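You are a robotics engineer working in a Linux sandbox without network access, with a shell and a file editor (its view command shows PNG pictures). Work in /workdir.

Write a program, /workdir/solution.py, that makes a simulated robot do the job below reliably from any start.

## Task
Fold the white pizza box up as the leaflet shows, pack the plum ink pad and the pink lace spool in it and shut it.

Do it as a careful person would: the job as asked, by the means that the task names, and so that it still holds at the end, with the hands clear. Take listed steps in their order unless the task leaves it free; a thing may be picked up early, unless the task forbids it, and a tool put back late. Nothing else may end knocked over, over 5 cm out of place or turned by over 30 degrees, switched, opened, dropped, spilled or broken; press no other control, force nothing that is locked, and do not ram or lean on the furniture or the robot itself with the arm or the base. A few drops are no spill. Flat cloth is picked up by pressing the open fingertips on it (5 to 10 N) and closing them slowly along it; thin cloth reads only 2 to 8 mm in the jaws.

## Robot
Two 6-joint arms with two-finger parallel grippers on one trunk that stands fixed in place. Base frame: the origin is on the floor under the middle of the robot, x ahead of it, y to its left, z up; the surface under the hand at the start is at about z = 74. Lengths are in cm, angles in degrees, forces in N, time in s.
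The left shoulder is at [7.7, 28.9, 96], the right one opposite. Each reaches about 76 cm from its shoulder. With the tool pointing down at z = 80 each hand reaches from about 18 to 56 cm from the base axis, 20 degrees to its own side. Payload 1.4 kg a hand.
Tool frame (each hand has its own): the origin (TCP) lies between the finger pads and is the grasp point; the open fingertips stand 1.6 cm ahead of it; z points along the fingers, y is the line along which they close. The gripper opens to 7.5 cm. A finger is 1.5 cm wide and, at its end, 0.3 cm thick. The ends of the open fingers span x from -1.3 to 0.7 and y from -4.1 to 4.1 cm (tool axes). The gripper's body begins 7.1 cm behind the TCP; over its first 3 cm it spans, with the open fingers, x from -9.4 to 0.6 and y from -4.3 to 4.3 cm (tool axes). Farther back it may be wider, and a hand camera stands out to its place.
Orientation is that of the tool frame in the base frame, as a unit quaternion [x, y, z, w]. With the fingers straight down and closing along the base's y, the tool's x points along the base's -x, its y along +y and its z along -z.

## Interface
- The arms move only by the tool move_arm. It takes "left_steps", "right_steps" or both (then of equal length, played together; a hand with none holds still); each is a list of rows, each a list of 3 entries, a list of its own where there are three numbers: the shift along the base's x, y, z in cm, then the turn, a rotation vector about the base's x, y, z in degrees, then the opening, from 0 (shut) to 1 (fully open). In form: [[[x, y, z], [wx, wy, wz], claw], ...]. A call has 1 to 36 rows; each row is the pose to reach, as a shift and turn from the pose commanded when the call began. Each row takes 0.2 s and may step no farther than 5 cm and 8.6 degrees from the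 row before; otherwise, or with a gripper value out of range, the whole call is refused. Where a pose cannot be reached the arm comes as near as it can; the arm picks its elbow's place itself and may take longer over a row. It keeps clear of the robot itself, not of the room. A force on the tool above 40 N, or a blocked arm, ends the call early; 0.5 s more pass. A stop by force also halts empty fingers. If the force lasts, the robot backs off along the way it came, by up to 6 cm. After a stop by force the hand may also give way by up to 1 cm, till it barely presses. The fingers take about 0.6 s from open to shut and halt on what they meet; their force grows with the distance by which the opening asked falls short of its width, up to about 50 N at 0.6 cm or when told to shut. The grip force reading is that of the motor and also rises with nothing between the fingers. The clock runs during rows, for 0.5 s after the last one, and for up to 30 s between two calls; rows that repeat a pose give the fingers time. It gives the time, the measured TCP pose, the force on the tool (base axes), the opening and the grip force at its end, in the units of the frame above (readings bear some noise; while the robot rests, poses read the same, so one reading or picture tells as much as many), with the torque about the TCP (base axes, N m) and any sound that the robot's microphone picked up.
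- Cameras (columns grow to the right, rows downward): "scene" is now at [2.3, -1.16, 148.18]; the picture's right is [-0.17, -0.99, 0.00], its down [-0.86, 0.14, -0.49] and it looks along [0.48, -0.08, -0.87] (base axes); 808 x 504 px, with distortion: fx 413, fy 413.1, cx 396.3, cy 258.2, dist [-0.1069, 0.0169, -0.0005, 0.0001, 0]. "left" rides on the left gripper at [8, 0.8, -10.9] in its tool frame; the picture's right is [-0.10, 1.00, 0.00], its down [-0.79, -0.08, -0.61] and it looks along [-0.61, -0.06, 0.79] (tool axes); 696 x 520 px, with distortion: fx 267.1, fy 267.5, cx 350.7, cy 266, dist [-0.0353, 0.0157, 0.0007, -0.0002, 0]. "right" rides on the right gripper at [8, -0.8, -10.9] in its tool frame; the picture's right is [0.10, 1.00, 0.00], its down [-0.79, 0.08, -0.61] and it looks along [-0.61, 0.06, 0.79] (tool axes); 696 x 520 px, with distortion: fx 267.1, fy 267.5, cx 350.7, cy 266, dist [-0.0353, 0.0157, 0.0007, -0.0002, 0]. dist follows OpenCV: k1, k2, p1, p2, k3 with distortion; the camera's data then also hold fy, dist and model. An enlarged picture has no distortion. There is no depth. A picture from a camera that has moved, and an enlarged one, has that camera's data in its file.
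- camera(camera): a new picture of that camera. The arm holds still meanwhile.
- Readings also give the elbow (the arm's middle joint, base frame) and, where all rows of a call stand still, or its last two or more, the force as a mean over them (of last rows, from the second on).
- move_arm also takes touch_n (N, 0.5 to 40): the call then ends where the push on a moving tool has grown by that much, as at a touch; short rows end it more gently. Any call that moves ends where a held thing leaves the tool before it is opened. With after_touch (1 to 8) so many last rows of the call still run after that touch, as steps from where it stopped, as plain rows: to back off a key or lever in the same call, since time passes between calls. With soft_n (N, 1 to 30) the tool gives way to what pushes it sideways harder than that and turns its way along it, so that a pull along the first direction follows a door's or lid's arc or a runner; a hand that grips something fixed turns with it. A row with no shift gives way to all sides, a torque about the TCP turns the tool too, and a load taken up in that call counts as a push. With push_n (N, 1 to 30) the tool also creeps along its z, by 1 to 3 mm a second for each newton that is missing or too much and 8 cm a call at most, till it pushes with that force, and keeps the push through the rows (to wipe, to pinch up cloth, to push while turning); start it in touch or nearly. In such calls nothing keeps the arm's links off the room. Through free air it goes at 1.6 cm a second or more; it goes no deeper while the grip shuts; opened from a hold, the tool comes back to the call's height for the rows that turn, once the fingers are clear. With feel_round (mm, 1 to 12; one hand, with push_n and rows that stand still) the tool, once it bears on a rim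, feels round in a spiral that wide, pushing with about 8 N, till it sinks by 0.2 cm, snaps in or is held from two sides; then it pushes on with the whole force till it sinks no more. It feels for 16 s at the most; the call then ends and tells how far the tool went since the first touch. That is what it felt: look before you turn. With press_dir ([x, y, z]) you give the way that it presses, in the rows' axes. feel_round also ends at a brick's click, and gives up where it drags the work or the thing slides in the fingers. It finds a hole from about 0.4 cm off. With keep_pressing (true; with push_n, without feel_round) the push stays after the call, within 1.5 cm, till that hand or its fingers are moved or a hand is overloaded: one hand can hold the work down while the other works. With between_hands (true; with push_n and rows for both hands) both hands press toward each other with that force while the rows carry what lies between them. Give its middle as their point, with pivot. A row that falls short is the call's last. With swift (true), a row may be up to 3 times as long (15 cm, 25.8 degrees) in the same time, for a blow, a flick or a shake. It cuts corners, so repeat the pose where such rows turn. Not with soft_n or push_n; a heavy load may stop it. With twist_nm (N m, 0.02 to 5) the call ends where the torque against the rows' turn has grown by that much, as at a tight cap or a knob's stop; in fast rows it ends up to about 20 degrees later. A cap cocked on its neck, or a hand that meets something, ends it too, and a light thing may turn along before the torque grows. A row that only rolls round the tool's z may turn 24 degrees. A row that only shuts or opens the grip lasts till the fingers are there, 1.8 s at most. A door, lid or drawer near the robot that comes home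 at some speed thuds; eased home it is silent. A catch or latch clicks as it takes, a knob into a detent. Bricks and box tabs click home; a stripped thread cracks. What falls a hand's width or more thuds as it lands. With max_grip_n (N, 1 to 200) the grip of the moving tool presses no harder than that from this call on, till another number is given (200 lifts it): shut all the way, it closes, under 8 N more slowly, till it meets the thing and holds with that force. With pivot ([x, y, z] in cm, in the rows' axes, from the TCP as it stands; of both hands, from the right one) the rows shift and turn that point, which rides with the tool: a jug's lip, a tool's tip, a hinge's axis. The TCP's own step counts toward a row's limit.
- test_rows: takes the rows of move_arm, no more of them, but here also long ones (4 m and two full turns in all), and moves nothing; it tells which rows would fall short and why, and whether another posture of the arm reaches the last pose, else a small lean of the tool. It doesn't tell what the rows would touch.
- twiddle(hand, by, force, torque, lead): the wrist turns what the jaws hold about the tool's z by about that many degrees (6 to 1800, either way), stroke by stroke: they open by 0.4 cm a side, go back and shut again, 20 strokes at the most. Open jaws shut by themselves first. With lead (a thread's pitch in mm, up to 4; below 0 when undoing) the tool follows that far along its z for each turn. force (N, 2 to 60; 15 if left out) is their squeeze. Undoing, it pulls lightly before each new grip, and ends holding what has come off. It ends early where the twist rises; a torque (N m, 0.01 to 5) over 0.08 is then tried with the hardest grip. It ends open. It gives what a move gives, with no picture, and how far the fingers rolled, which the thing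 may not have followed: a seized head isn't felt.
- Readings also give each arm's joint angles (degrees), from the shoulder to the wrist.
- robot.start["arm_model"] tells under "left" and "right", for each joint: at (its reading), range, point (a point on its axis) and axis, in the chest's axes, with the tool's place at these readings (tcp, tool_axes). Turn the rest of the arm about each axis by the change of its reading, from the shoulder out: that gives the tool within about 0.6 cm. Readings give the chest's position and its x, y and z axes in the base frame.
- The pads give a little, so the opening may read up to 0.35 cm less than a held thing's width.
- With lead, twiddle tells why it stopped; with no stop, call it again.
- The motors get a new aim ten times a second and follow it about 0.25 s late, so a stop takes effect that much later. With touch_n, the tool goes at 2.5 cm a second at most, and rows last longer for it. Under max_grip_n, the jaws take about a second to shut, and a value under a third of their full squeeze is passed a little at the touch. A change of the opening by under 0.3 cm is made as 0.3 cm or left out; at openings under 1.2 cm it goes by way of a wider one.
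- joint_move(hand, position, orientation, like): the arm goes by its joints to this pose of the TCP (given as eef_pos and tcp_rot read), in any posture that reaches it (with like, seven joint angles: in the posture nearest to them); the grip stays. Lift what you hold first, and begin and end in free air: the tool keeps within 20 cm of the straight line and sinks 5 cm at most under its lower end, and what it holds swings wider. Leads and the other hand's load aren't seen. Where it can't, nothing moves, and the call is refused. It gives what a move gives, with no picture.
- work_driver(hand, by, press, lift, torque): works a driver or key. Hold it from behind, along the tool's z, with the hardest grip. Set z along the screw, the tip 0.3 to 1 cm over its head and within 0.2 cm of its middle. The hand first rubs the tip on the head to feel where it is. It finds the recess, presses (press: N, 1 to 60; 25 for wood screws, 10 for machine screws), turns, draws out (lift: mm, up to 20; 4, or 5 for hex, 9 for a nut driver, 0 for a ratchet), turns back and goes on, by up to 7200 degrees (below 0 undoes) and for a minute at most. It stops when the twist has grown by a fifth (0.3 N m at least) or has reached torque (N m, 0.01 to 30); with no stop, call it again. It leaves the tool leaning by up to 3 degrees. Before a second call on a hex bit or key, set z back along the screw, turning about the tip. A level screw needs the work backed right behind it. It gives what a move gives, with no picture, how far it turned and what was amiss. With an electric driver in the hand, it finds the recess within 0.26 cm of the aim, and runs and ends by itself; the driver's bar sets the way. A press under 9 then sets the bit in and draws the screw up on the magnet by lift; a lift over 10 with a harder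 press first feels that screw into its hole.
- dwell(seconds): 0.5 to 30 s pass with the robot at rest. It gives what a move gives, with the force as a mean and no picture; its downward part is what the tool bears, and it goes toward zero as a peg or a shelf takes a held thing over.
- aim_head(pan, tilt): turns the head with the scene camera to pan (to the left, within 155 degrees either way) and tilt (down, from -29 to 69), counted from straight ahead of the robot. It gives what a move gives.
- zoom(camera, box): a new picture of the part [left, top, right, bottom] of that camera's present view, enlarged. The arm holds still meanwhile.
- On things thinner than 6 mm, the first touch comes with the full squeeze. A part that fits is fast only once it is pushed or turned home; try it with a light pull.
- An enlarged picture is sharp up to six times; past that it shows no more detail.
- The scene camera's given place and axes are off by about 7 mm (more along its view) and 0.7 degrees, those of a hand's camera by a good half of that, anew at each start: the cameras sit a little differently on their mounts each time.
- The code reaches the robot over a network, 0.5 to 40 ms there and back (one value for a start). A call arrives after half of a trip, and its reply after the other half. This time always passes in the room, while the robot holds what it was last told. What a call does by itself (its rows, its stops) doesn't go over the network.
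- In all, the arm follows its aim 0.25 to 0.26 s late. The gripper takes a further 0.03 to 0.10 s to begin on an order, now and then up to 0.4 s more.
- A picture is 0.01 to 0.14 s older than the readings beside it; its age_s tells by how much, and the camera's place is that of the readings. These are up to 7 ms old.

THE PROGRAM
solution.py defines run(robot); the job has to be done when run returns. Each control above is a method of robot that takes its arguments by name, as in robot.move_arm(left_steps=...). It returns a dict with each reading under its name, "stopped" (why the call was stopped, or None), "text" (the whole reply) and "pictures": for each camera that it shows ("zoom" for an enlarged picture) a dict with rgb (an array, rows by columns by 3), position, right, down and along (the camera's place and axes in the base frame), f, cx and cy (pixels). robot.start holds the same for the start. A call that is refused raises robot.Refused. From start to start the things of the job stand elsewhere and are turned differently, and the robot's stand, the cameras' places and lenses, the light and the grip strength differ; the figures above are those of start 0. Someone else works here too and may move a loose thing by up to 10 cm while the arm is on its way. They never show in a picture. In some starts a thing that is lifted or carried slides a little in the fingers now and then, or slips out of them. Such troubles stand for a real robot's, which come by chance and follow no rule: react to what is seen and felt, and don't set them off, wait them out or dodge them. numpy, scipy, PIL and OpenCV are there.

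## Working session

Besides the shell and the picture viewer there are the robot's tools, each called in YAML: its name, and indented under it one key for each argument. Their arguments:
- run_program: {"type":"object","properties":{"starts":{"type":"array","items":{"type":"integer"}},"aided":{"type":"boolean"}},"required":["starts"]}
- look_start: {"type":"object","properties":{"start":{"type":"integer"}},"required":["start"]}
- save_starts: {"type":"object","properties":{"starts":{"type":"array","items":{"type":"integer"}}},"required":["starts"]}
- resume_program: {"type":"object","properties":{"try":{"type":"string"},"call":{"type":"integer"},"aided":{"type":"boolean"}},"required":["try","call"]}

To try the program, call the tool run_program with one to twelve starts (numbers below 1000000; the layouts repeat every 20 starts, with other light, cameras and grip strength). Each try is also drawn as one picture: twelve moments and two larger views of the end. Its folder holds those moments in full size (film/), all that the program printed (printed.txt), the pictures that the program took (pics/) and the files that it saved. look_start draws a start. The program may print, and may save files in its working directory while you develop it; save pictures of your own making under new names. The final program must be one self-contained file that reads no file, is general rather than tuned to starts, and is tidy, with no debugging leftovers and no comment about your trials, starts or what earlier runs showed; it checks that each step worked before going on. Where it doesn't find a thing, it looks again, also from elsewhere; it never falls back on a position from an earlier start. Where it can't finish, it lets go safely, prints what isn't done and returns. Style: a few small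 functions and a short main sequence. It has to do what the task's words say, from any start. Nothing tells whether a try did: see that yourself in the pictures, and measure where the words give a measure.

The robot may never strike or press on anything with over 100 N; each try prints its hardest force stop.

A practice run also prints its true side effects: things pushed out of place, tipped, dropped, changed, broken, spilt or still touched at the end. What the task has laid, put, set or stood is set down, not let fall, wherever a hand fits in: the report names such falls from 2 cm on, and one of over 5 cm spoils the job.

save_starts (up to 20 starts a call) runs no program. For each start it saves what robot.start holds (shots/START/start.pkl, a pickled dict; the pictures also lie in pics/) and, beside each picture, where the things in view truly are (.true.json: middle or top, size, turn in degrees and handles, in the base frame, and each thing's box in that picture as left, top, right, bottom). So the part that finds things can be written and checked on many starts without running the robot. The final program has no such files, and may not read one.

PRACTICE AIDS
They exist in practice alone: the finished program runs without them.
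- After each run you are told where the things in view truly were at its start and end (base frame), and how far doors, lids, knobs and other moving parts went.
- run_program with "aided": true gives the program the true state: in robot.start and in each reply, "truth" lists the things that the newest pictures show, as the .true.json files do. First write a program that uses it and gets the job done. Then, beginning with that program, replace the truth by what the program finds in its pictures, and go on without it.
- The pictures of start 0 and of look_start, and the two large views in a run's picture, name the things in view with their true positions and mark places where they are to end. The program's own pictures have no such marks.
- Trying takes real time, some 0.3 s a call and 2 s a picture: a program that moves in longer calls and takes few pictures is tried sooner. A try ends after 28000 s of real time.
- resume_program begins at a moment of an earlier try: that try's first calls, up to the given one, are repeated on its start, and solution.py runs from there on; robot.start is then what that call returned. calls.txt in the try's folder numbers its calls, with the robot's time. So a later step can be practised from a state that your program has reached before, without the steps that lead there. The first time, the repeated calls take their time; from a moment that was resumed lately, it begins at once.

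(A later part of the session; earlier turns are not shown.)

```bash
cd /workdir && cat src/c_cell.py src/d_survey.py
```

```text
# ---------------------------------------------------------------- the robot and what it knows

Way = namedtuple("Way", "p R opening tip force")
WORLD = box_at(0, 0, 0)
USUAL_PLACE = np.array([40.0, 6.0, 0.0])


class Stopped(Exception):
    """A move did not end as planned; the step has to be begun anew."""


def way_in(frame, point, R, opening=0.0, finger=0, force=(0, 0, 0)):
    """A way point: a finger's tip (0: the middle between both) at this point, pressing with this force."""
    tip, R = TIP + finger * opening / 2 * Y, frame[1] @ R
    return Way(frame[0] + frame[1] @ point - R @ tip, R, opening, tip, frame[1] @ force)


def in_step(ways):
    """Pairs up the hands' way points; a hand that has run out of them stays at its last."""
    count = max(map(len, ways.values()))
    return [{hand: own[min(i, len(own) - 1)] for hand, own in ways.items()} for i in range(count)]


def parked(hand):
    return way_in(WORLD, (30, 42 * SIGN[hand], 22), attitude(140 * SIGN[hand]), OPEN)


class Cell:
    def __init__(self, robot):
        self.robot, self.reply = robot, robot.start
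        self.model = {hand: ArmModel(hand) for hand in HANDS}
        self.aim = {hand: self.read(hand) for hand in HANDS}
        self.opening = dict.fromkeys(HANDS, OPEN)
        self.box, self.angles = box_at(*USUAL_PLACE), dict.fromkeys(PANELS, 0.0)
        self.eye, self.obstacles, self.distances, self.table_edge = None, np.zeros(GRID.shape[:2], np.uint8), None, 0.0
        self.bare, self.items, self.pinching = None, {}, False

    def call(self, control, **arguments):
        self.reply = {**self.reply, **getattr(self.robot, control)(**arguments)}
        return self.reply

    def wait(self, seconds):
        self.call("dwell", seconds=seconds)

    def read(self, hand):
        return np.array(self.reply[hand + "_eef_pos"], float), Rotation.from_quat(self.reply[hand + "_tcp_rot"]).as_matrix()

    def width(self, hand):
        return self.reply[hand + "_width"]

    def feel(self, hand, tip):
        """Where this point of the tool truly is and the force that it exerts, from the joints' give."""
        q = joints(hand, *self.read(hand))
        give = joints(hand, *self.aim[hand]) + self.model[hand].droop - q
        p, R = self.model[hand].tool(q - give * SERVO / FLEX)
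        weight = np.array([1, 1, 1, 7, 7, 7])
        return p + R @ tip, np.linalg.lstsq(torques(hand, q, tip, np.eye(3)) * weight[:, None], weight * SERVO * np.radians(give), rcond=None)[0]

    def way(self, *arguments, **options):
        return way_in(self.box, *arguments, **options)

    def swing(self, hand, way):
        """Way points that take the hand to this one by an even turn of its joints."""
        model = self.model[hand]
        start, end = joints(hand, *self.aim[hand]), joints(hand, *model.order(way))
        stops = np.linspace(start, end, int(abs(end - start).max() / 7) + 2)[1:-1]
        return [Way(*model.tool(q), way.opening, TIP, np.zeros(3)) for q in stops] + [way]

    def move(self, ways, cm=3.0, deg=7.5, **options):
        """Takes each hand through its way points, at most cm and deg a row."""
        goals = [{hand: (*self.model[hand].order(way), way.opening) for hand, way in stage.items()} for stage in in_step(ways)]
        for _ in range(12):
            rows = self.rows_through(goals, cm, deg)
            goals = self.play(rows[:36], options) + rows[36:]
            if not goals:
                return
        raise Stopped("the move does not come to an end")

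    def rows_through(self, goals, cm, deg):
        rows, last = [], dict(self.aim)
        for goal in goals:
            legs = {hand: (p - last[hand][0], turn_of(R @ last[hand][1].T)) for hand, (p, R, _) in goal.items()}
            count = max(1, *(math.ceil(max(np.linalg.norm(shift) / cm, np.linalg.norm(spin) / deg) - 1e-3) for shift, spin in legs.values()))
            rows += [{hand: (last[hand][0] + shift * i / count, turn(spin * i / count) @ last[hand][1], goal[hand][2])
                      for hand, (shift, spin) in legs.items()} for i in range(1, count + 1)]
            last.update(goal)
        return rows

    def play(self, rows, options):
        """One call of move_arm. Returns the rows that are left if it ended because card slid out of the jaws."""
        steps = {hand + "_steps": [[(row[hand][0] - self.aim[hand][0]).tolist(), turn_of(row[hand][1] @ self.aim[hand][1].T).tolist(),
                                    min(row[hand][2] / OPEN, 1.0)] for row in rows] for hand in rows[0]}
        reply = self.call("move_arm", **steps, **options)
        for hand, (p, R, opening) in rows[-1].items():
            self.aim[hand], self.opening[hand] = (p, R), opening
        meant = {hand: (*self.aim[hand], self.opening[hand]) for hand in HANDS}
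        short = [hand for hand in HANDS if hand + " hand out of reach" in reply["text"]]
        self.aim.update({hand: self.read(hand) for hand in (HANDS if reply["stopped"] else short)})
        if reply["stopped"] and "left the tool" in reply["stopped"]:
            row = re.search(r"row (\d+)", reply["stopped"])
            return [{**meant, **rest} for rest in rows[min(int(row[1]) if row else 36, len(rows)) - 1:]]
        if reply["stopped"] or short:
            raise Stopped(reply["stopped"] or "out of reach")
        return []

    def go(self, hand, ways, **options):
        self.move({hand: ways}, **options)

    def park(self, *hands):
        self.move({hand: self.swing(hand, parked(hand)) for hand in hands}, cm=4.5, deg=8.4)

    def touch(self, hand, way):
        """Lowers the fingertip on to the surface at this way point and corrects the arm's height by it."""
        for depth in np.arange(0.15, 1.7, 0.25):
            self.go(hand, [way._replace(p=way.p - depth * UP)] * 2, cm=0.4)
            tip, force = self.feel(hand, way.tip)
            if force[2] < -7:
                self.model[hand].x[2] -= tip[2] - (way.p + way.R @ way.tip)[2]
                return
        raise Stopped("nothing under the fingertip")

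    def picture(self, around, half=120):
        """An enlarged picture of these points from the head."""
        pixels = self.eye.pixels(around)
        size = np.array(self.eye.image.shape[1::-1])
        half = min(max(half, *((np.ptp(pixels, axis=0) / 2 + 18) * [1, 1.6])), 300) * np.array([1, 1 / 1.6])
        middle = np.clip((pixels.min(0) + pixels.max(0)) / 2, half, size - half)
        reply = self.call("zoom", camera="scene", box=[int(edge) for edge in (*(middle - half), *(middle + half))])
        return Camera(reply["pictures"]["zoom"]).at(self.eye.p, self.eye.R)

    def evidence(self, cam):
        return card_evidence(cam, hidden_by_robot(cam, [links(hand, joints(hand, *self.read(hand))) for hand in HANDS]))

    def look(self, *free, **expected):
        """Measures the box's place and the named creases anew; returns how far the box has moved."""
        self.angles.update(expected)
        before = corners(self.box, self.angles)
        for _ in range(3):
            cam, place = self.picture(corners(self.box, self.angles)), place_of(self.box)
            rows, columns = np.array([(20, 90), (20, 170), (80, 90), (80, 170)]).T
            lift = cv2.getPerspectiveTransform(np.float32([columns, rows]).T.copy(), np.float32(cam.pixels(GRID[rows, columns])))
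            backdrop = cv2.warpPerspective(self.obstacles, lift, cam.image.shape[1::-1])
            found, angles, fit = fit_box(cam, self.evidence(cam), backdrop, place, self.angles, [*free, *expected])
            self.box, self.angles = box_at(*found), {**self.angles, **angles}
            if fit > 0.85 and math.dist(found[:2], place[:2]) < 2:
                return np.linalg.norm(corners(self.box, self.angles)[:4] - before[:4], axis=1).max()
        raise Stopped("the box does not look as it should")

    def make_sure(self):
        """Ends the step if the box is no longer where the hands are heading."""
        if self.look() > 1.5:
            raise Stopped("the box has been moved")

    def clearance(self, points):
        """How far each point is from the items on the table and from the leaflet, which leans back."""
        height = points[:, 2] - TABLE
        cells = (points[:, :2] - 0.45 * height[:, None] * [1, 0] - GRID[0, 0, :2]) / CELL
        gaps = [0.9 * map_coordinates(self.distances, cells.T, order=1, mode="nearest")]
        for item, place in self.items.values():
            beside = abs((points - [*place[:2], TABLE]) @ turn(place[2] * UP))[:, :2] - item.rim.max(0)[:2]
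            gaps.append(np.maximum(beside.max(1), height - item.height))
        return np.min(gaps, axis=0)


class Rehearsal(Cell):
    """Takes down the poses of a step without moving, to judge where the box should lie for it."""

    def __init__(self, cell, act):
        self.__dict__.update(cell.__dict__, angles=dict(cell.angles), stages=[{}], shapes=[])
        self.look()
        act(self)

    def call(self, control, **arguments):
        return self.reply

    def swing(self, hand, way):
        return [way]

    def move(self, ways, **options):
        stages = in_step(ways)
        for stage in stages:
            known = self.stages[-1]
            change = max(np.linalg.norm(way.p - known[hand].p) / 3 + np.linalg.norm(way.R - known[hand].R) / 0.5
                         + np.linalg.norm(way.force - known[hand].force) / 8 if hand in known else 9 for hand, way in stage.items())
            if change > (0.3 if stage is stages[-1] else 1):
                self.stages.append({**known, **stage})

    def park(self, *hands):
        self.stages.append({hand: way for hand, way in self.stages[-1].items() if hand not in hands})

    def touch(self, hand, way):
        self.go(hand, [way])

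    def look(self, *free, **expected):
        self.angles.update(expected)
        self.shapes.append(rim_of(WORLD, self.angles) - WORLD[0])
        return 0.0

    def margins(self, place):
        """The room (about in cm) that the step has with the box at this place, by what limits it."""
        box = box_at(*place)
        R = box[1] @ self.box[1].T
        shape = np.vstack(self.shapes) @ box[1].T + box[0]
        found = {"table": [place[0] - 5.5 - self.table_edge + 1], "things": [self.clearance(shape).min()],
                 "joints": [], "trunk": [], "arms": [9]}
        solids = {}
        for stage in self.stages:
            for hand, way in stage.items():
                if id(way) not in solids:
                    there = way._replace(p=box[0] + R @ (way.p - self.box[0]), R=R @ way.R, force=R @ way.force)
                    solids[id(way)] = self.judge(hand, there, found)
            if len(stage) == 2:
                left, right = (solids[id(way)] for way in stage.values())
                found["arms"] += [gap_between(left[0], right[0]), gap_between(left[1], right[1]) - 0.5]
        return {limit: min(values) for limit, values in found.items()}

    def judge(self, hand, way, found):
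        q = joints(hand, *self.model[hand].order(way))
        told, true = links(hand, q).frames, links(hand, joints(hand, way.p, way.R)).frames
        fingers = np.vstack([(FINGER_SPHERES + [0, 0, way.opening / 2, 0, 0]) * [1, 1, side, 1, 1] for side in (1, -1)])
        found["joints"].append((np.minimum(q - LIMITS[:, 0], LIMITS[:, 1] - q) / [3, 3, 7, 3, 3, 3]).min())
        for frames in (told, true):
            centres, radii = spheres(HAND_SPHERES, frames)
            beyond = centres[:, ::2] - TRUNK_CORNER
            found["trunk"].append((np.hypot(*np.maximum(beyond, 0).T) + np.minimum(beyond.max(1), 0) - radii).min() - 0.5)
        centres, radii = spheres(np.vstack([HAND_SPHERES[2:], fingers]), true)
        found["things"].append((self.clearance(centres) - radii).min())
        return spheres(ARM_SPHERES, told), spheres(np.vstack([ARM_SPHERES, fingers]), true)

    def best_place(self):
        """Where the box lies now if there is room enough, else the nearest place with more of it."""
        here = place_of(self.box)

        def merit(place):
            room = np.array(list(self.margins(place).values()))
            return -np.log(np.exp(-2 * room).sum() + math.exp(-4)) / 2 - 0.02 * np.linalg.norm((place - here) * [1, 1, 0.3])

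        staying = merit(here)
        if staying > 1.2:
            return here
        place, best = climb(merit, max(here, USUAL_PLACE, key=merit), np.diag([1, 1.5, 3.5]), (3, 1.5, 0.7))
        return place if best > staying + 0.25 else here


# ---------------------------------------------------------------- getting to know the room and the arms

# Poses of the left hand for looking at the blank: x and y from its middle, height, azimuth, lean, tilt.
VIEWS = ((-6, 8, 13, 170, -5, 0), (-6, 12, 10, 150, 0, 15), (-8, 8, 8, 120, 35, -10), (0, 12, 8, 82, 35, 10), (-2, 8, 11, 82, 0, -45),
         (-10, -8, 9, 82, 35, -20), (2, -10, 8, 82, 30, -10), (-2, -12, 10, 105, 35, 30), (0, 14, 11, 150, 20, 50), (2, 16, 11, 180, 5, 50),
         (0, 10, 8, 210, 35, 10), (0, 8, 8, 225, 20, -10), (-2, 0, 11, 225, -5, 45), (-8, -10, 8, 220, 5, 0))


def survey(cell):
    """Finds the blank and takes it as the measure of where the head's camera truly is."""
    cell.park(*HANDS)
    for pan, tilt in ((5, 63), (0, 68), (18, 56), (-18, 56)):
        cell.call("aim_head", pan=pan, tilt=tilt)
        cell.eye = Camera(cell.call("camera", camera="scene")["pictures"]["scene"])
        place, fit = find_blank(cell.eye.from_above(cell.evidence(cell.eye)))
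        if fit > 0.55:
            break
    else:
        raise Unfinished("the flat box is not in sight")
    cell.box = box_at(*place)
    map_table(cell)
    cell.look()
    cam, _, _ = fit_flat(cell.picture(corners(cell.box, {})), cell.box[0], cell.box, (8, 4, 2, 2), 0.8, 0.8)
    cell.eye = cell.eye.at(cam.p, cam.R)
    cell.table_edge = corners(cell.box, {})[:, 0].min()
    map_table(cell)


def map_table(cell):
    """Maps the white things that stand beyond the blank, and where the table is bare."""
    white = cell.eye.from_above(cell.evidence(cell.eye))
    red, green, _ = cell.eye.from_above(cell.eye.image).transpose(2, 0, 1) + 1
    outline = (FACES @ cell.box[1].T + cell.box[0] - GRID[0, 0])[..., 1::-1] / CELL
    blank = cv2.dilate(fill(np.zeros(white.shape, np.uint8), outline, 1), np.ones((5, 5))) > 0
    beyond = (GRID[..., 0] > cell.box[0][0] + 8) & ~blank & (white > 0)
    cell.obstacles = cv2.morphologyEx(cv2.morphologyEx(beyond.astype(np.uint8), cv2.MORPH_CLOSE, np.ones((3, 3))), cv2.MORPH_OPEN, np.ones((17, 17)))
    cell.distances = CELL * (cv2.distanceTransform(1 - cell.obstacles, cv2.DIST_L2, 5) - cv2.distanceTransform(cell.obstacles, cv2.DIST_L2, 5))
    wood = (white < 0) & (red / green < np.median((red / green)[white < 0]) + 0.08)
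    cell.bare = CELL * cv2.distanceTransform(cv2.medianBlur((wood | blank).astype(np.uint8), 3), cv2.DIST_L2, 5)


def sight_of_blank(cell, hand, cam, read, reaches):
    """What a picture from the hand tells of its camera's true place; None if the blank's rim is not found."""
    model, q = cell.model[hand], joints(hand, *read)
    centre = model.tool(q)[0]
    seen, firmness, hits = fit_flat(model.camera(cam, read), centre, cell.box, reaches, reaches[0] / 12, reaches[0] / 6)
    spread = np.linalg.inv(firmness + 1e-3 * np.eye(6)) + np.diag(np.repeat([0.08, 0.12], 3) ** 2)
    return (cam, read, q, seen, centre, np.linalg.cholesky(np.linalg.inv(spread)).T) if hits > 40 else None


def calibrate(cell, hand):
    """Learns how far the arm's readings are off by looking at the flat blank from several sides."""
    model, s = cell.model[hand], SIGN[hand]
    middle = np.array([np.clip(cell.box[0][0], 37, 44), cell.box[0][1] / 2 - 3 + 3 * (s > 0), 0])
    pictures, fingertips, sights, lags = [], [], [], []
    for x, y, w, azimuth, lean, tilt in VIEWS:
        way = way_in(WORLD, middle + (x, s * y, w), attitude(s * azimuth, lean, s * tilt), OPEN)
        with suppress(Stopped):
            cell.go(hand, cell.swing(hand, way) + [way] * 2, cm=4.5, deg=8.4)
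        cam, read = Camera(cell.call("camera", camera=hand)["pictures"][hand]), cell.read(hand)
        pictures.append((cam, read))
        lags.append(joints(hand, *read) - joints(hand, *cell.aim[hand]))
        tips = finger_corners(cam, read, cell.width(hand))
        fingertips += [(cam, read, *tips)] if tips else []
        sights += filter(None, [sight_of_blank(cell, hand, cam, read, (50, 30, 16, 8, 4, 2)[min(2 * len(sights), 2):])])
        model.learn(fingertips, sights)
    cell.park(hand)
    sights = list(filter(None, (sight_of_blank(cell, hand, cam, read, (8, 4, 2)) for cam, read in pictures)))
    misfit = model.learn(fingertips, sights)
    model.droop = np.median(lags, axis=0)
    return cell.look() < 0.3 and len(sights) > len(VIEWS) // 2 and np.median(abs(misfit)) < 1.5
```

```bash
cd /workdir && cat src/e_folding.py
```

```text
# ---------------------------------------------------------------- the tray

def hold_down(cell, hand, u, v, lean, force, tilt=0):
    """Pins the blank to the table with the shut fingers."""
    R = attitude(90 * SIGN[hand], lean, tilt)
    cell.go(hand, cell.swing(hand, cell.way((u, v, 9), R)))
    cell.make_sure()
    cell.go(hand, [cell.way((u, v, 1.0), R)])
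    cell.touch(hand, cell.way((u, v, CARD), R))
    cell.go(hand, [cell.way((u, v, CARD - 0.05), R, force=force)], cm=0.4)
    return [cell.way((u, v, w), R) for w in (0.2, 1.0)], [cell.way((u, v, 9), R)]


def stop_holding(cell, hand, hold):
    cell.park(OTHER[hand])
    cell.go(hand, hold[0], cm=0.5)
    cell.go(hand, hold[1])
    cell.park(hand)


def flick(cell, hand, hinge, outward, length, azimuth, lean, push, top, step):
    """Lifts a panel that lies flat by pressing a finger's pad against its cut edge and swinging it up."""
    R, finger = facing(azimuth, lean, 5, outward)

    def at(angle, out=0.1, up=0.0, push=0.0, down=0.0):
        c, n = cs(angle)
        bending = np.interp(angle, (0, 13, 40), (0, 29, 41)) / length if push else 0
        point = hinge + (length + out) * (c * outward + n * UP) + up * UP
        return cell.way(point, R, 6, finger, -push * outward + ((bending - push * n) / c - down) * UP)

    cell.go(hand, cell.swing(hand, at(0, 0.8, 8)) + [at(0, 0.8, 0.8)])
    cell.touch(hand, at(0, 0.7))
    cell.go(hand, [at(0, 0.7, down=4)] + [at(0, push=newton, down=4) for newton in np.linspace(1, push, 7)], cm=1)
    cell.go(hand, [at(angle, push=push * (1 + angle / 100)) for angle in np.arange(0, top + 1, step)], cm=2)
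    cell.go(hand, [at(top, 0, push=push / 2), at(top, 0), at(top - 15, 2.5, 1), at(top - 15, 2.5, 7)], cm=2)


def lift_side(cell, s, attempt):
    hand = "left" if s > 0 else "right"
    hold = hold_down(cell, OTHER[hand], -6.5 if s > 0 else 3, 0, 38, (6 * s, 0, -19), tilt=10)
    flick(cell, hand, (8.65 * s, 0.3 * SIGN[hand], 0), s * X, 4.8, 90 * SIGN[hand], 38, 13 + 2 * attempt, 44, 4)
    stop_holding(cell, OTHER[hand], hold)
    cell.look(**{SIDE[s]: 20})


def raise_side(cell, s, attempt):
    """Pushes a lifted side over, well beyond upright, so that it springs back to upright."""
    hand, start, top = "left" if s > 0 else "right", cell.angles[SIDE[s]], 140 + 2 * attempt
    R, finger = facing(90 * SIGN[hand], 38, 0, s * X)

    def at(angle, out=0.0, up=0.0, push=0.0):
        c, n = cs(angle)
        edge = np.array([4.8 * c + 0.14 * n + 0.55, max(4.8 * n - 0.85, 0.15)])
        face = np.array([3.8 * c + 0.14 * n + 0.25, 0.14 + 3.8 * n - 0.14 * c])
        u, w = edge + np.interp(angle, (80, 110), (0, 1)) * (face - edge)
        direction = -s * X if angle < 90 else -s * n * X + c * UP
        point = (s * (8.65 + u + out), 0.3 * SIGN[hand], w + up)
        return cell.way(point, R, np.interp(angle, (30, 100), (0, OPEN)), -finger, push * direction)

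    def needed(angle):
        return np.interp(angle, (start, start + 15, 45, 70), (3, 11, 10, 6.5)) if start < 30 else 6.5

    hold = hold_down(cell, OTHER[hand], -6.5 if s > 0 else 2.5, 0 if s > 0 else 1, 38, (6 * s, 0, -19), tilt=10 if s > 0 else 6)
    cell.go(hand, cell.swing(hand, at(start, 1.0, 7)) + [at(start, 1.0, 2.5)])
    cell.go(hand, [at(start, 1.0), at(start, push=3)], cm=1.2)
    cell.go(hand, [at(angle, push=needed(angle)) for angle in [*np.arange(start + 10, top, 10), top]], cm=1)
    cell.wait(8)
    cell.go(hand, [at(angle) for angle in np.linspace(top - 12, 77, 5)] + [at(77, 0.8), at(77, 0.8, 6)], cm=1.5)
    stop_holding(cell, OTHER[hand], hold)
    cell.look(**{SIDE[s]: 83})


def ear_name(s, hand):
    return f"{SIDE[s]} {'front' if hand == 'left' else 'back'} ear"


def fold_ear(cell, s, hand, attempt):
    """Grips an ear from above and twists it in."""
    t, wall = SIGN[hand], cell.angles[SIDE[s]]
    start, top = max(cell.angles[ear_name(s, hand)], 0 if s > 0 else 22), 142 + 5 * attempt

    def at(angle, opening=0.0, up=0.0, wall=89):
        along = np.array([-s * cs(angle)[1], t * cs(angle)[0], 0])
        azimuth = math.degrees(math.atan2(along[1], along[0]))
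        R, out = (attitude(azimuth, 20), 4.7) if s > 0 else (attitude(azimuth + 180), 3.0)
        return cell.way((s * (8.65 + 2.3 * cs(wall)[0]), t * 7.58, 2.4 + up) + out * along, R, opening)

    hold = hold_down(cell, OTHER[hand], 0, -11 * t, 30, (0, 0, -8))
    cell.go(hand, cell.swing(hand, at(start, 5, 6, wall)) + [at(start, 5, 0, wall)])
    cell.go(hand, [at(start, wall=wall)] * 5, max_grip_n=20)
    cell.go(hand, [at(angle) for angle in np.linspace(start, top, 19)], deg=8)
    cell.wait(6)
    cell.go(hand, [at(angle) for angle in np.linspace(top, 88, 8)] + [at(88, 2.5)] * 4 + [at(88, 2.5, 6)], deg=8)
    stop_holding(cell, OTHER[hand], hold)
    cell.look(SIDE[s], **{ear_name(s, hand): 84})


def before_front(cell, v, w, opening, tilt, side, force=(0, 0), u=-1, lean=17):
    """The left hand across the front wall, with its outer (1) or inner (-1) fingertip at v, w."""
    R, outer = facing(180, lean, tilt, Y)
    return cell.way((u, v, w), R, opening, side * outer, (0, *force))


def hold_for_front(cell):
    return hold_down(cell, "right", 0, -4, 32, (0, 4, -16))


def lift_front(cell, attempt):
    hold = hold_for_front(cell)
    flick(cell, "left", (0, 7.9, 0), Y, 10.05, 180, 25, 9 + 2 * attempt, 30, 2.5)
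    stop_holding(cell, "right", hold)
    cell.look("front", "inner", top=22)


def raise_front(cell, attempt):
    """Slides a finger under the lifted front and swings it up against the ears."""
    def at(v, w, force=(0, 0)):
        return before_front(cell, v, w, 3.5, 30, 1, force)

    def rising(angle):
        (c, n), length = cs(angle), np.interp(angle, (13, 45), (9.7, 9.3))
        return at(6.9 + length * c, length * n - 1.7, 4.5 * np.array(cs(angle + 110)))

    hold = hold_for_front(cell)
    cell.go("left", cell.swing("left", at(19.5, 8)))
    cell.go("left", [at(19.5, 4), at(19.5, 0.5), at(17.5, 0.5), at(16.3, 0.5, (-2, 0))], cm=1.2)
    cell.go("left", [rising(angle) for angle in (*range(15, 41, 5), *range(46, 101, 6))], cm=1.2)
    cell.go("left", [at(9, 7.5), at(14, 7), at(17, 7), at(18, 12)], cm=1.5)
    stop_holding(cell, "right", hold)
    cell.look("top", "inner", front=50)


def roll_front(cell, attempt):
    """Bends the front wall's top over the ears and presses the inner wall home."""
    def at(v, w, opening, tilt, force=(0, 0)):
        return before_front(cell, v, w, opening, tilt, -1, force)

    def on_inner(top, inner, r, push, slide):
        (c1, n1), (c, n) = cs(top), cs(top + inner)
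        return 7.9 - 0.68 * n1 - r * n + 0.14 * c, 4.96 + 0.68 * c1 + r * c + 0.14 * n, (-push * c - slide * n, slide * c - push * n)

    def pressing(top, inner, r, push, slide, opening, tilt):
        v, w, force = on_inner(top, inner, r, push, slide)
        return [at(v + 0.2, w, opening, tilt, force)] * 2

    def closing(inner):
        (v, w, force), tilt = on_inner(88, inner, 3.5, 8, 4), np.interp(inner, (35, 60, 82), (20, 10, 0))
        return [at(v, w, (8.1 - v) / cs(tilt)[0], tilt, (0, force[1]))] * 3

    hold = hold_for_front(cell)
    cell.go("left", cell.swing("left", at(18, 12, 5, 20)) + [at(18, 6.2, 5, 20)])
    cell.go("left", [at(13, 6.2, 5, 20), at(10.5, 6.4, 5, 20, (-2, 0)), at(8.5, 6.6, 6, 22, (-4, 0))], cm=1.2)
    for top, push in ((40, 9), (55, 14), (70, 17), (85, 19), (92, 21)):
        cell.go("left", pressing(top, 10, 1.3, push, 0.15 * push, 7, 24), cm=0.6)
    cell.wait(3)
    for inner, r, push in ((15, 2.0, 16), (25, 2.8, 12), (35, 3.4, 10)):
        cell.go("left", pressing(90, inner, r, push, 0.8 * push, 6, 22), cm=0.6)
    for inner in (45, 60, 72, 82):
        cell.go("left", closing(inner), cm=0.6)
    for opening in (1.7, 1.3, 0.9, 0.55):
        cell.go("left", [before_front(cell, 7.56, 1.3, opening, 0, 0, (0, -3))] * 4, max_grip_n=200)
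    cell.go("left", [before_front(cell, 7.56, w, 4.5, 0, 0) for w in (1.3, 1.3, 1.3, 1.3, 1.3, 12)])
    stop_holding(cell, "right", hold)
    cell.look(front=90, top=80, inner=100, far=89, near=89)


def drag(cell, place):
    """Slides the blank over the table under two fingertips."""
    start = place_of(cell.box)
    u = np.clip(39 - (start[0] + place[0]) / 2, -3.5, 3.5)
    spots = {"left": (u, 4), "right": (u, -15)}

    def at(hand, place, w, force=(0, 0, 0)):
        x, y, _ = box_at(*place)[0] + turn(place[2] * UP) @ (*spots[hand], 0)
        return way_in(WORLD, (x, y, w), attitude(110 * SIGN[hand], 22), force=force)

    def sliding(hand, share):
        ahead = unit(at(hand, place, 0).p - at(hand, start, 0).p + 1e-6)
        return at(hand, start + share * (place - start), CARD - 0.05, 4.5 * ahead - 8 * UP)

    cell.move({hand: cell.swing(hand, at(hand, start, 9)) for hand in HANDS})
    cell.make_sure()
    cell.move({hand: [at(hand, start, 1)] for hand in HANDS})
    for hand in HANDS:
        cell.touch(hand, at(hand, start, CARD))
    cell.move({hand: [sliding(hand, share) for share in np.linspace(0, 1, 11)] + [at(hand, place, CARD - 0.05, -8 * UP)] * 2 for hand in HANDS}, cm=1.2)
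    cell.move({hand: [at(hand, place, w) for w in (0.3, 1, 9)] for hand in HANDS})
    cell.park(*HANDS)
    cell.box = box_at(*place)
    cell.look()


# ---------------------------------------------------------------- the lid

def on_front(cell, opening=0.0, w=1.3, box=None):
    return way_in(box or cell.box, (-1, 7.56, w), attitude(180, 10), opening)


def pinch_front(cell):
    """The left hand takes the tray by its front wall."""
    if not cell.pinching:
        cell.go("left", cell.swing("left", on_front(cell, 4, 10)))
        cell.make_sure()
        cell.go("left", [on_front(cell, 4)] + [on_front(cell)] * 5, max_grip_n=200)
        cell.pinching = True
    cell.go("left", [on_front(cell)])


def release_front(cell):
    if cell.pinching:
        cell.go("left", [on_front(cell, 3)] * 3 + [on_front(cell, 3, 10)])
        cell.pinching = False
        cell.park("left")
        cell.look()


def carry(cell, place):
    pinch_front(cell)
    cell.go("left", [on_front(cell, box=box_at(*stop)) for stop in np.linspace(place_of(cell.box), place, 6)[1:]], cm=1.5, deg=4)
    cell.box = box_at(*place)
    cell.look("back", "lid")


def behind(cell, v, w, tilt, opening=0.0, force=(0, 0), side=1):
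    """The right hand lying flat behind the box, with its lower fingertip at v, w."""
    R, lower = facing(180, 12, tilt, -Y)
    return cell.way((0, v, w), R, opening, side * lower, (0, *force))


def outside_lid(back, lid, r, out):
    """The point (v, w) that lies r along the lid and out beyond its middle layer, and the lid's normal."""
    (cb, nb), (c, n) = cs(back), cs(back + lid)
    return np.array([-7.9 - 4.8 * cb - r * c - out * n, 0.14 + 4.8 * nb + r * n - out * c]), np.array([n, c])


def raise_back(cell, attempt):
    """Tips the tray forward to get the right hand under the lid, and pushes the back wall upright."""
    def tipped(angle):
        R, edge = turn(-angle * X), np.array([0, 8.04, 0])
        return on_front(cell, box=(cell.box[0] + cell.box[1] @ (edge - R @ edge), cell.box[1] @ R))

    def on_lid(back, lid, r, tilt=72, out=0.0, push=0.0, slide=0.0):
        point, normal = outside_lid(back, lid, r, 0.3 + out)
        return behind(cell, *point, tilt, force=push * normal + slide * normal[::-1] * [-1, 1])

    pinch_front(cell)
    cell.go("left", [tipped(angle) for angle in (5, 10, 15)], deg=3)
    cell.go("right", cell.swing("right", behind(cell, -38, 14, 65)) + [behind(cell, -36, 6.5, 72), behind(cell, -27.5, 6.5, 72)])
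    cell.move({"left": [tipped(angle) for angle in (12, 8, 4, 0)], "right": [on_lid(12, 12, 16), on_lid(15, 15, 16)]}, cm=1.5, deg=3)
    cell.go("right", [on_lid(25, 20, 16, push=1.5), on_lid(35, 25, 16, push=1.5)], cm=2)
    cell.go("right", [on_lid(back, 25, r, push=30 / (r + 4.5), slide=-1) for back, r in ((45, 10), (50, 7), (55, 4))], cm=2)
    cell.go("right", [on_lid(back, 25, 3.5, 65, push=4.5) for back in (64, 73, 82, 91)], cm=1)
    cell.wait(7)
    cell.go("right", [on_lid(back, 20, 3.5, 70) for back in (80, 65, 50)]
            + [on_lid(45, 20, 3.5, 70, 3), behind(cell, -32, 9, 65), cell.way((0, -34, 20), attitude(200, 20))], cm=2)
    cell.park("right")
    cell.look(back=43, lid=3)


def astride(cell, panel, angles, point, heading, flip, opening):
    """Fingers on both faces of a panel; the point and the fingers' heading are those on the flat blank."""
    R, t = folded({**cell.angles, **angles})[panel]
    along = np.array([*cs(heading), 0])
    return cell.way(R @ (*point, 0) + t, R @ np.column_stack([np.cross(flip * UP, along), flip * UP, along]), opening)


def fold_wing(cell, s, attempt):
    """Grips a wing from the lid's end and twists it in."""
    wing, back, lid = SIDE[s] + " wing", cell.angles["back"], cell.angles["lid"]
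    start, top, r, heading = max(15, cell.angles[wing]), 152, 2.8, 90 + 15 * s
    rest = 0.66 * (top - 14)

    def at(angle, opening=0.0, out=0.0, loose=0.0, share=1.0):
        now = {"lid": lid + share * (60 - back - lid), wing: angle}
        way = astride(cell, wing, now, (s * (8.2 + r), -24.2) - out * np.array(cs(heading)), heading, s, opening)
        slack = r * (cs(angle)[1] - cs(cell.angles[wing])[1])
        return way._replace(p=way.p - loose * slack * cell.box[1] @ folded(cell.angles)["lid"][0][:, 2])

    pinch_front(cell)
    cell.go("right", cell.swing("right", at(start, 7, 4.5, 1, 0)) + [at(start, 7, 0, 1, 0)])
    cell.go("right", [at(start, 7 * share, 0, share, 0) for share in (1, 0.75, 0.5, 0.25, 0, 0, 0)], max_grip_n=200)
    cell.go("right", [at(start + share * (top - start), share=share) for share in np.linspace(0, 1, 20)], deg=8)
    cell.wait(7)
    cell.go("right", [at(angle) for angle in np.linspace(top, rest, 9)] + [at(rest, 2.5)] * 4 + [at(rest, 2.5, 5.5)], deg=8)
    cell.park("right")
    cell.look("back", "lid", **{wing: 90})


def fold_flap(cell, attempt):
    """Bends the flap just so far that it stays springy: it holds the lid shut by pressing on the front wall."""
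    start, top = np.array([cell.angles[name] for name in ("back", "lid", "flap")]), 105 + 5 * attempt
    bent, rest = np.array([40, 0, top]), np.array([start[0], 5, 0.66 * (top - 14)])

    def at(angles, opening=0.0, out=0.0):
        return astride(cell, "flap", dict(zip(("back", "lid", "flap"), angles)), (1, -29.1 - out), 58, 1, opening)

    pinch_front(cell)
    cell.go("right", cell.swing("right", at(start, 6, 4.5)) + [at(start, 6)] + [at(start)] * 5, max_grip_n=200)
    cell.go("right", [at(angles) for angles in np.linspace(start, bent, 19)], cm=2)
    cell.wait(7)
    cell.go("right", [at(angles) for angles in np.linspace(bent, rest, 9)] + [at(rest, 4)] * 4 + [at(rest, 4, 5)], cm=2)
    cell.park("right")
    cell.look("back", "lid", flap=60)


def shut(cell, attempt):
    """The right hand swings back wall and lid over; the left backs the tray, then tucks the flap in."""
    def backing(push=0.0, v=8.04, w=4.3, opening=1.0):
        return before_front(cell, v, w, opening, 65, 1, (-push, 0), 0, 12)

    def lifting(back, lid, r, push=0.0, out=0.0):
        return behind(cell, *(outside_lid(back, lid, r, 0.4 + out)[0] - OPEN * np.array(cs(72))), 72, OPEN, (push, -push / 2))

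    def swinging(lid, push, down):
        c, n = cs(lid)
        tilt = math.degrees(math.acos(-(0.14 - 0.14 * c + 1.14 * n) / OPEN)) - lid
        return behind(cell, -8.04, 3.8, tilt, OPEN, (push, -down))

    def tucking(lid, flap, out=0.0, push=0.0):
        R, t = folded({"back": 90, "lid": lid, "flap": flap})["flap"]
        _, v, w = R @ (0, -30.3, -0.45) + t
        return before_front(cell, v + out, w, 0, 65, 0, (-push, 0), 0, 12)

    back, lid, flap = (cell.angles[name] for name in ("back", "lid", "flap"))
    cell.go("left", cell.swing("left", before_front(cell, 12, 9, 1, 40, 1, u=0, lean=12)))
    cell.make_sure()
    cell.go("right", cell.swing("right", behind(cell, -34, 12, 60, OPEN)))
    cell.move({"left": [backing(v=10, w=3.5), backing(v=8.2)],
               "right": [behind(cell, -32, 5, 72, OPEN), behind(cell, -24, 2.8, 72, OPEN), lifting(back, lid, 9, out=0.3)]}, cm=2)
    path = ((50, 2, 8.7, 0.5), (58, 4, 8.4, 1), (66, 6, 8.1, 1.5), (74, 8, 7.8, 2), (82, 10, 7.5, 2), (90, 13, 7.1, 2.5), (90, 22, 6.6, 2.5))
    cell.move({"left": [backing(stop[3]) for stop in path], "right": [lifting(*stop) for stop in path]})
    cell.go("right", [swinging(angle, 3, 2.5) for angle in (28, 34, 40, 44, 48, 52, 56, 60, 65)], cm=0.5, deg=4)
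    cell.move({"left": [backing(2), backing(), backing(v=9, opening=0), backing(v=11, w=6, opening=0), tucking(65, flap, 3.5), tucking(65, flap, 1)],
               "right": [swinging(65, 2, 3), swinging(65, 0, 3)]}, cm=1.2)
    shares = np.linspace(0, 1, 7)
    cell.move({"left": [tucking(65, flap + (100 - flap) * share, push=4 * share) for share in shares],
               "right": [swinging(65, 4 * share, 2) for share in shares]})
    lids = (68, 71, 74, 77, 80)
    cell.move({"left": [tucking(angle, 100 - (angle - 65) / 4, push=4) for angle in lids], "right": [swinging(angle, 4, 4) for angle in lids]})
    cell.move({"left": [tucking(80, 96, push=2), tucking(80, 96), tucking(80, 95, 0.5), tucking(80, 95, 3), before_front(cell, 14, 12, 1, 40, 1)],
               "right": [swinging(80, 1, 5), swinging(80, -1, 6), swinging(80, 0, 6)]}, cm=1.5)
    cell.go("right", [swinging(angle, 1, down) for angle, down in ((83, 7), (86, 8), (89, 10), (92, 12), (92, 14))], cm=0.5, deg=4)
    cell.wait(8)
    cell.go("right", [behind(cell, -8.2, 3.8, 8, OPEN, (0, -8)), behind(cell, -8.5, 4.2, 8, OPEN), behind(cell, -9.3, 5, 8, OPEN),
                      behind(cell, -22, 16, 30, OPEN)], cm=1)
    cell.park(*HANDS)
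    cell.wait(5)
    cell.angles["flap"] = 88
    cell.look(back=88, lid=92)
```

```bash
cd /workdir && cat src/f_packing.py src/g_main.py dev/b.py dev/debug.py dev/load.py dev/x1.py
```

```text
# ---------------------------------------------------------------- the items

SPOTS = {PAD.name: (2.6, 1.9), SPOOL.name: (-2.6, -4.3)}
GRIP_HEIGHT = 0.4


def in_tray(cell, place):
    return abs((np.array([*place[:2], TABLE]) - cell.box[0]) @ cell.box[1]).max() < 7


def hand_view(cell, hand):
    cam = Camera(cell.call("camera", camera=hand)["pictures"][hand])
    return cell.model[hand].camera(cam, cell.read(hand))


def locate(cell, item):
    """Looks for an item on its side of the table, then all over it, then from the hands."""
    def area(*sides):
        return cell.picture(np.array([(x, y, TABLE) for x in (22, 62) for y in sides]))

    s = SIGN[item.hand]
    for view in (lambda: area(12 * s, 52 * s), lambda: area(-22, 22), lambda: hand_view(cell, item.hand),
                 lambda: area(-12 * s, -52 * s), lambda: hand_view(cell, OTHER[item.hand])):
        place = find_item(view(), item)
        if place is not None:
            cell.items[item.name] = (item, place)
            return place
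    raise Stopped(f"the {item.name} is not in sight")


def over_item(cell, item, place, w, opening):
    """The hand upright over an item's middle, its fingertips w above the table."""
    def margin(way):
        q = joints(item.hand, *cell.model[item.hand].order(way))
        return min(np.minimum(q - LIMITS[:, 0], LIMITS[:, 1] - q).min(), 12)

    turns = (0, 180) if item is PAD else (0, 30, 60)
    azimuths = [(place[2] + 90) % 180 - 90 + 90 * SIGN[item.hand] if item is PAD else 90 * SIGN[item.hand]]
    options = [attitude(azimuths[0] + SIGN[item.hand] * more, 0, tilt) for tilt in (0, 5, -5, 10, -10) for more in turns]
    R = max(options, key=lambda R: margin(way_in(WORLD, (*place[:2], 1), R)))
    return way_in(WORLD, np.array([*place[:2], w]) + 0.9 * R[:, 0], R, opening)


def pick(cell, item):
    hand, place = item.hand, locate(cell, item)
    for _ in range(4):
        cell.go(hand, cell.swing(hand, over_item(cell, item, place, 8, OPEN)))
        cell.go(hand, [over_item(cell, item, place, 4.5, OPEN)] * 2)
        before, place = place, find_item(hand_view(cell, hand), item, place)
        if place is None:
            raise Stopped(f"the {item.name} is gone")
        if math.dist(place[:2], before[:2]) < 1.5:
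            break
    cell.go(hand, [over_item(cell, item, place, w, OPEN) for w in (3, GRIP_HEIGHT, GRIP_HEIGHT)], cm=1)
    cell.go(hand, [over_item(cell, item, place, GRIP_HEIGHT, 0)] * 7, max_grip_n=14)
    check_grip(cell, item)
    del cell.items[item.name]
    return place


def check_grip(cell, item):
    if abs(cell.width(item.hand) - item.width) > 0.8:
        raise Stopped(f"the {item.name} is not in the fingers")


def low_route(cell, stops):
    """Points (x, y, height) along these stops, just high enough to clear the box and the other item."""
    points = np.vstack([np.linspace(a, b, int(math.dist(a, b) / 1.5) + 2) for a, b in zip(stops, stops[1:])])
    tops = np.vstack([rim_of(cell.box, cell.angles), *([*place[:2], TABLE + item.height] for item, place in cell.items.values())])
    near = np.linalg.norm(points[:, None] - tops[:, :2], axis=2) < 6.5
    return np.column_stack([points, np.where(near, tops[:, 2] - TABLE, 0).max(1) + 1.3])


def bring(cell, item, start, stops, end, level):
    """Carries the item that is held from start by the stops to end, and sets it down there."""
    hand, first, last = item.hand, over_item(cell, item, start, GRIP_HEIGHT, 0), over_item(cell, item, end, GRIP_HEIGHT + level, 0)
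    route = low_route(cell, [start[:2], *stops, end[:2]])
    turns = np.linspace(joints(hand, first.p, first.R)[5], joints(hand, last.p, last.R)[5], len(route))
    ways = []
    for (x, y, w), share, roll in zip(route, np.linspace(0, 1, len(route)), turns):
        q = joints(hand, first.p + (x - start[0], y - start[1], 0), first.R)
        R = links(hand, np.r_[q[:5], roll]).R if share < 1 else last.R
        ways.append(way_in(WORLD, np.array([x, y, w + GRIP_HEIGHT]) + 0.9 * R[:, 0], R))
    cell.go(hand, ways, cm=2)
    check_grip(cell, item)
    cell.go(hand, [last._replace(p=last.p + 0.8 * UP)], cm=1.5)
    check_grip(cell, item)
    cell.go(hand, [last._replace(force=-3 * UP)] * 2, cm=0.4)
    cell.go(hand, [last._replace(opening=item.width + 1.3)] * 4 + [last._replace(p=last.p + 9 * UP, opening=item.width + 1.3)], cm=1.5)
    cell.park(hand)


def put_aside(cell, item):
    """Moves an item that lies where the blank is to be folded to a bare spot beside that."""
    start, s = pick(cell, item), SIGN[item.hand]
    x, y = GRID[..., 0], GRID[..., 1]
    merit = np.minimum(cell.bare, 6) - 0.03 * abs(x - start[0]) - abs(s * y - 35) / 4 - 9 * ((x > 52) | (x < cell.table_edge + 4) | (x < 28))
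    end = np.array([*GRID[np.unravel_index(merit.argmax(), merit.shape)][:2], 0])
    bring(cell, item, start, [], end, 0)


def pack(cell, item):
    def on_table(u, v):
        return (cell.box[0] + cell.box[1] @ (u, v, 0))[:2]

    start = pick(cell, item)
    stops = [on_table(-15.5, v) for v in (-24, -6)] if ((start[:2] - cell.box[0][:2]) @ cell.box[1][:2, 1]) < -15 else []
    bring(cell, item, start, stops, np.array([*on_table(*SPOTS[item.name]), place_of(cell.box)[2]]), CARD)


# ---------------------------------------------------------------- the job

Step = namedtuple("Step", "what act limits")


def tray_steps():
    for s, side in SIDE.items():
        yield Step(f"lift the {side} side", partial(lift_side, s=s), {side: (9, 125)})
        yield Step(f"stand the {side} side up", partial(raise_side, s=s), {side: (77, 100)})
    for hand in HANDS:
        for s in SIDE:
            yield Step(f"fold the {ear_name(s, hand)} in", partial(fold_ear, s=s, hand=hand), {ear_name(s, hand): (74, 110)})
    yield Step("lift the front", lift_front, {"top": (10, 125)})
    yield Step("raise the front wall", raise_front, {"front": (30, 125)})
    yield Step("lock the inner wall", roll_front, {"front": (84, 96), "inner": (70, 125)})


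def lid_steps():
    yield Step("raise the back wall", raise_back, {"back": (30, 100)})
    for s in (-1, 1):
        yield Step(f"fold the {SIDE[s]} wing in", partial(fold_wing, s=s), {SIDE[s] + " wing": (83, 110)})
    yield Step("fold the flap in", fold_flap, {"flap": (50, 100)})


def withdraw(cell):
    """Lets go of whatever the hands hold and takes them away, the right one first."""
    cell.pinching = False
    for hand in HANDS[::-1]:
        p, R = cell.model[hand].tool(joints(hand, *cell.read(hand)))
        here = Way(p + 0.2 * UP, R, cell.width(hand), TIP, np.zeros(3))
        loose = here._replace(opening=min(here.opening + 2, OPEN))
        back = loose._replace(p=p - 7 * R[:, 2] + UP)
        if p[2] < TABLE + 20:
            with suppress(Stopped):
                cell.go(hand, [here, loose, loose, loose, back, back._replace(p=np.r_[back.p[:2], max(back.p[2], TABLE + 14)])], cm=2)
        with suppress(Stopped):
            cell.park(hand)


def is_done(cell, step):
    return all(low <= cell.angles[name] <= high for name, (low, high) in step.limits.items())


def achieve(cell, step, shift):
    """Brings the box to where the arms have room for a step, and does it till it is seen to be done."""
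    for attempt in range(4):
        if is_done(cell, step):
            return
        act = partial(step.act, attempt=attempt)
        try:
            place = Rehearsal(cell, act).best_place()
            if abs(place - place_of(cell.box)).max() > 0.1:
                shift(cell, place)
            act(cell)
        except Stopped:
            withdraw(cell)
            with suppress(Stopped):
                cell.look(*step.limits)
    if not is_done(cell, step):
        raise Unfinished(step.what)
#!/usr/bin/env python3
"""b.py exp.py [rundir tag]: src + dev layer + experiment -> solution.py"""
import sys,glob,pickle,base64,zlib
src=''.join(open(f).read() for f in sorted(glob.glob('/workdir/src/*.py')))+open('/workdir/dev/debug.py').read()
state=None
if len(sys.argv)>2:
    blob=pickle.load(open(glob.glob(f'/workdir/runs/{sys.argv[2]}')[0]+'/marks.pkl','rb'))[sys.argv[3]]
    state=base64.b64encode(blob); print('resume call',pickle.loads(zlib.decompress(blob))['calls'],len(state))
src+=f'STATE={state!r}\n'+open('/workdir/dev/'+sys.argv[1]).read()
compile(src,'solution.py','exec'); open('/workdir/solution.py','w').write(src)


# ================================================================ DEV LAYER
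import pickle, base64, zlib, time, signal
np.set_printoptions(precision=2, suppress=True, linewidth=200)
NAMES = {"left side": "far", "right side": "near", "left front ear": "far front ear", "right front ear": "near front ear", "left back ear": "far back ear", "right back ear": "near back ear", "front wall": "front", "wall top": "top", "inner wall": "inner", "back wall": "back", "lid": "lid", "lid flap": "flap", "left lid wing": "far wing", "right lid wing": "near wing"}
SHORT = lambda n: n if " " not in n else "".join(w[0] for w in n.split())
class DBG: calls = 0; log = []; marks = {}; told = {}; verbose = 0; lines = []; looks = []
def say(*a, level=0):
    s = re.sub(r"\[ +", "[", re.sub(" +", " ", " ".join(map(str, a))))
    DBG.lines.append(s)
    if level <= DBG.verbose: print(s)
def truth(cell):
    t = cell.reply.get("truth") or []
    return {x["name"].replace("white pizza box ", ""): x for x in (t["things"] if isinstance(t, dict) else t)}
def true_place(cell):
    b = truth(cell).get("white pizza box")
    return None if not b or "centre" not in b else np.array([*b["centre"][:2], (b["yaw"] + 360) % 360 - 180, b["tilt"]])
def true_angles(cell):
    T = truth(cell); return {v: T[k]["now"] for k, v in NAMES.items() if k in T and "now" in T[k]}
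_call = Cell.call
def call(self, control, **k):
    r = _call(self, control, **k); DBG.calls += 1
    A = true_angles(self); ch = {n: a for n, a in A.items() if abs(a - DBG.told.get(n, 0)) >= 1.5}; DBG.told.update(ch)
    import traceback
    where = "<".join(f.name for f in traceback.extract_stack()[::-1] if f.name not in ("call", "play", "move", "go", "<module>", "<lambda>", "run", "achieve", "_achieve", "look_")and "solution" in f.filename)[:40]
    DBG.log.append((DBG.calls, control, where, dict(self.aim), {a: b for a, b in r.items() if a not in ("pictures", "arm_model")}))
    heard = [l for l in r["text"].split("\n") if "heard" in l]
    if control == "move_arm":
        s = f"#{DBG.calls} {where}"
        for h in HANDS:
            if h + "_steps" in k and self.read(h)[0][2] < 90: s += f" {h[0].upper()}{self.box[1].T @ (self.model[h].tool(joints(h, *self.read(h)))[0] - self.box[0])}|{np.linalg.norm(r[h + '_wrist_force']):.0f} w{self.width(h):.1f}"
        say(s, true_place(self), *(f"{SHORT(n)}={a:.0f}" for n, a in ch.items()), *heard, level=2)
    if r["stopped"] or "out of reach" in r["text"]: say(f"#{DBG.calls} {where} STOP", (r["stopped"] or "")[:110], [l[:150] for l in r["text"].split("\n") if "out of reach" in l], level=1 if "left the tool" in (r["stopped"] or "") else 0)
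    return r
Cell.call = call
_fit = fit_box
def fit_box(*a):
    out = _fit(*a); DBG.fit = out[2]; DBG.looks.append((DBG.calls, a[0].p, a[0].R, a[3:], out)); return out
_look = Cell.look
def look_(self, *free, **expected):
    try: return _look(self, *free, **expected)
    finally:
        A, tp = true_angles(self), true_place(self)
        say(f"#{DBG.calls} look", np.round(place_of(self.box), 1), "" if tp is None else np.round(place_of(self.box) - tp[:3], 1), f"fit {DBG.fit:.2f}", *(f"{SHORT(n)}={self.angles[n]:.0f}" + (f"/{A[n]:.0f}" if n in A else "") for n in (*free, *expected)), level=1)
Cell.look = look_
_touch = Cell.touch
def touch(self, hand, way):
    z = self.model[hand].x[2]; _touch(self, hand, way); say(f"touch {hand} {self.model[hand].x[2] - z:.2f}", level=1)
Cell.touch = touch
def mark(cell, tag):
    d = {k: v for k, v in cell.__dict__.items() if k not in ("robot", "reply", "model", "eye", "items")}
    d.update(x={h: (m.x, m.droop) for h, m in cell.model.items()}, eye={**cell.eye.__dict__, "image": None}, items={n: p for n, (_, p) in cell.items.items()}, calls=DBG.calls)
    DBG.marks[tag] = zlib.compress(pickle.dumps(d)); say("MARK", tag, DBG.calls, level=1)
def restore(cell, blob):
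    d = pickle.loads(zlib.decompress(blob))
    for h, (x, droop) in d.pop("x").items(): cell.model[h].x, cell.model[h].droop = x, droop
    cell.eye = Camera.__new__(Camera); cell.eye.__dict__.update(d.pop("eye"), image=np.zeros((504, 808, 3), np.float32))
    cell.items = {n: (PAD if n == PAD.name else SPOOL, p) for n, p in d.pop("items").items()}
    DBG.calls = d.pop("calls"); cell.__dict__.update(d)
    return cell
def flush():
    pickle.dump(DBG.marks, open("marks.pkl", "wb")); pickle.dump((DBG.log, DBG.looks), open("log.pkl", "wb")); open("trace.txt", "w").write("\n".join(DBG.lines))
_Stopped_init = Stopped.__init__
def _stopped(self, *a): _Stopped_init(self, *a); say("Stopped:", str(a[0])[:60])
Stopped.__init__ = _stopped
def run(robot):
    import resource; resource.setrlimit(resource.RLIMIT_CPU, (1500, 1500))
    DBG.calls = 0; DBG.log = []; DBG.marks = {}; DBG.told = {}; DBG.lines = []; DBG.looks = []
    cell = Cell(robot); t = time.time()
    if STATE: restore(cell, base64.b64decode(STATE))
    try: experiment(cell)
    except (Unfinished, Stopped) as why: say("ENDED:", why)
    finally: say(f"calls {DBG.calls} real {time.time() - t:.0f}s"); flush()
"""exec this to get the final program's names (offline work)"""
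import sys,pickle,json,glob,time
_src=''.join(open(f).read() for f in sorted(glob.glob('/workdir/src/*.py')))
open('/tmp/all.py','w').write(_src)
exec(compile(_src,'/tmp/all.py','exec'))
np.set_printoptions(precision=2,suppress=True,linewidth=200)
class Dummy:
    start=pickle.load(open('/workdir/shots/17/start.pkl','rb'))
def states():
    """(step, angles before) through the job"""
    c=Cell(Dummy()); c.distances=np.full(GRID.shape[:2],50.0); out=[]
    for st in [*tray_steps(),*lid_steps(),Step('shut',shut,{})]:
        out.append((st,dict(c.angles)))
        r=Rehearsal(c,partial(st.act,attempt=0)); c.angles=r.angles
        if 'lift the front' in st.what: c.angles['front']=3
    return out
import zlib
def pic(path):
    p=json.load(open(path[:-4]+'.json')); p['rgb']=cv2.imread(path)[...,::-1].copy(); return p
def cell_of(run,tag='ready'):
    d=pickle.loads(zlib.decompress(pickle.load(open(glob.glob(f'/workdir/runs/{run}')[0]+'/marks.pkl','rb'))[tag])); cell=Cell(Dummy())
    for h,(x,droop) in d.pop("x").items(): cell.model[h].x,cell.model[h].droop=x,droop
    cell.eye=Camera.__new__(Camera); cell.eye.__dict__.update(d.pop("eye"),image=np.zeros((504,808,3),np.float32))
    cell.items={n:(PAD if n==PAD.name else SPOOL,p) for n,p in d.pop("items").items()}; d.pop('calls'); cell.__dict__.update(d); return cell
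def log_of(run): return pickle.load(open(glob.glob(f'/workdir/runs/{run}')[0]+'/log.pkl','rb'))
def sheet(ims,cols=3,w=530,out='/tmp/a.png'):
    ims=[cv2.imread(p) if isinstance(p,str) else np.ascontiguousarray(p[...,::-1]) for p in ims]
    ims=[cv2.resize(i,(w,int(w*i.shape[0]/i.shape[1])),interpolation=cv2.INTER_AREA) for i in ims]
    h=max(i.shape[0] for i in ims); S=np.zeros(((len(ims)+cols-1)//cols*h,cols*w,3),np.uint8)
    for k,i in enumerate(ims): S[k//cols*h:k//cols*h+i.shape[0],k%cols*w:(k%cols+1)*w]=i
    cv2.imwrite(out,S)
def experiment(cell):
    survey(cell); say("box", place_of(cell.box), true_place(cell), "edge", round(cell.table_edge, 1))
    for item in (PAD, SPOOL):
        with suppress(Stopped):
            p = locate(cell, item); t = truth(cell).get(item.name); say(item.name[:4], p, t and p[:2] - t["centre"][:2])
    for h in HANDS:
        ok = calibrate(cell, h); say(h, ok, np.round(cell.model[h].x[:15], 1), cell.model[h].droop)
    mark(cell, "ready")
```

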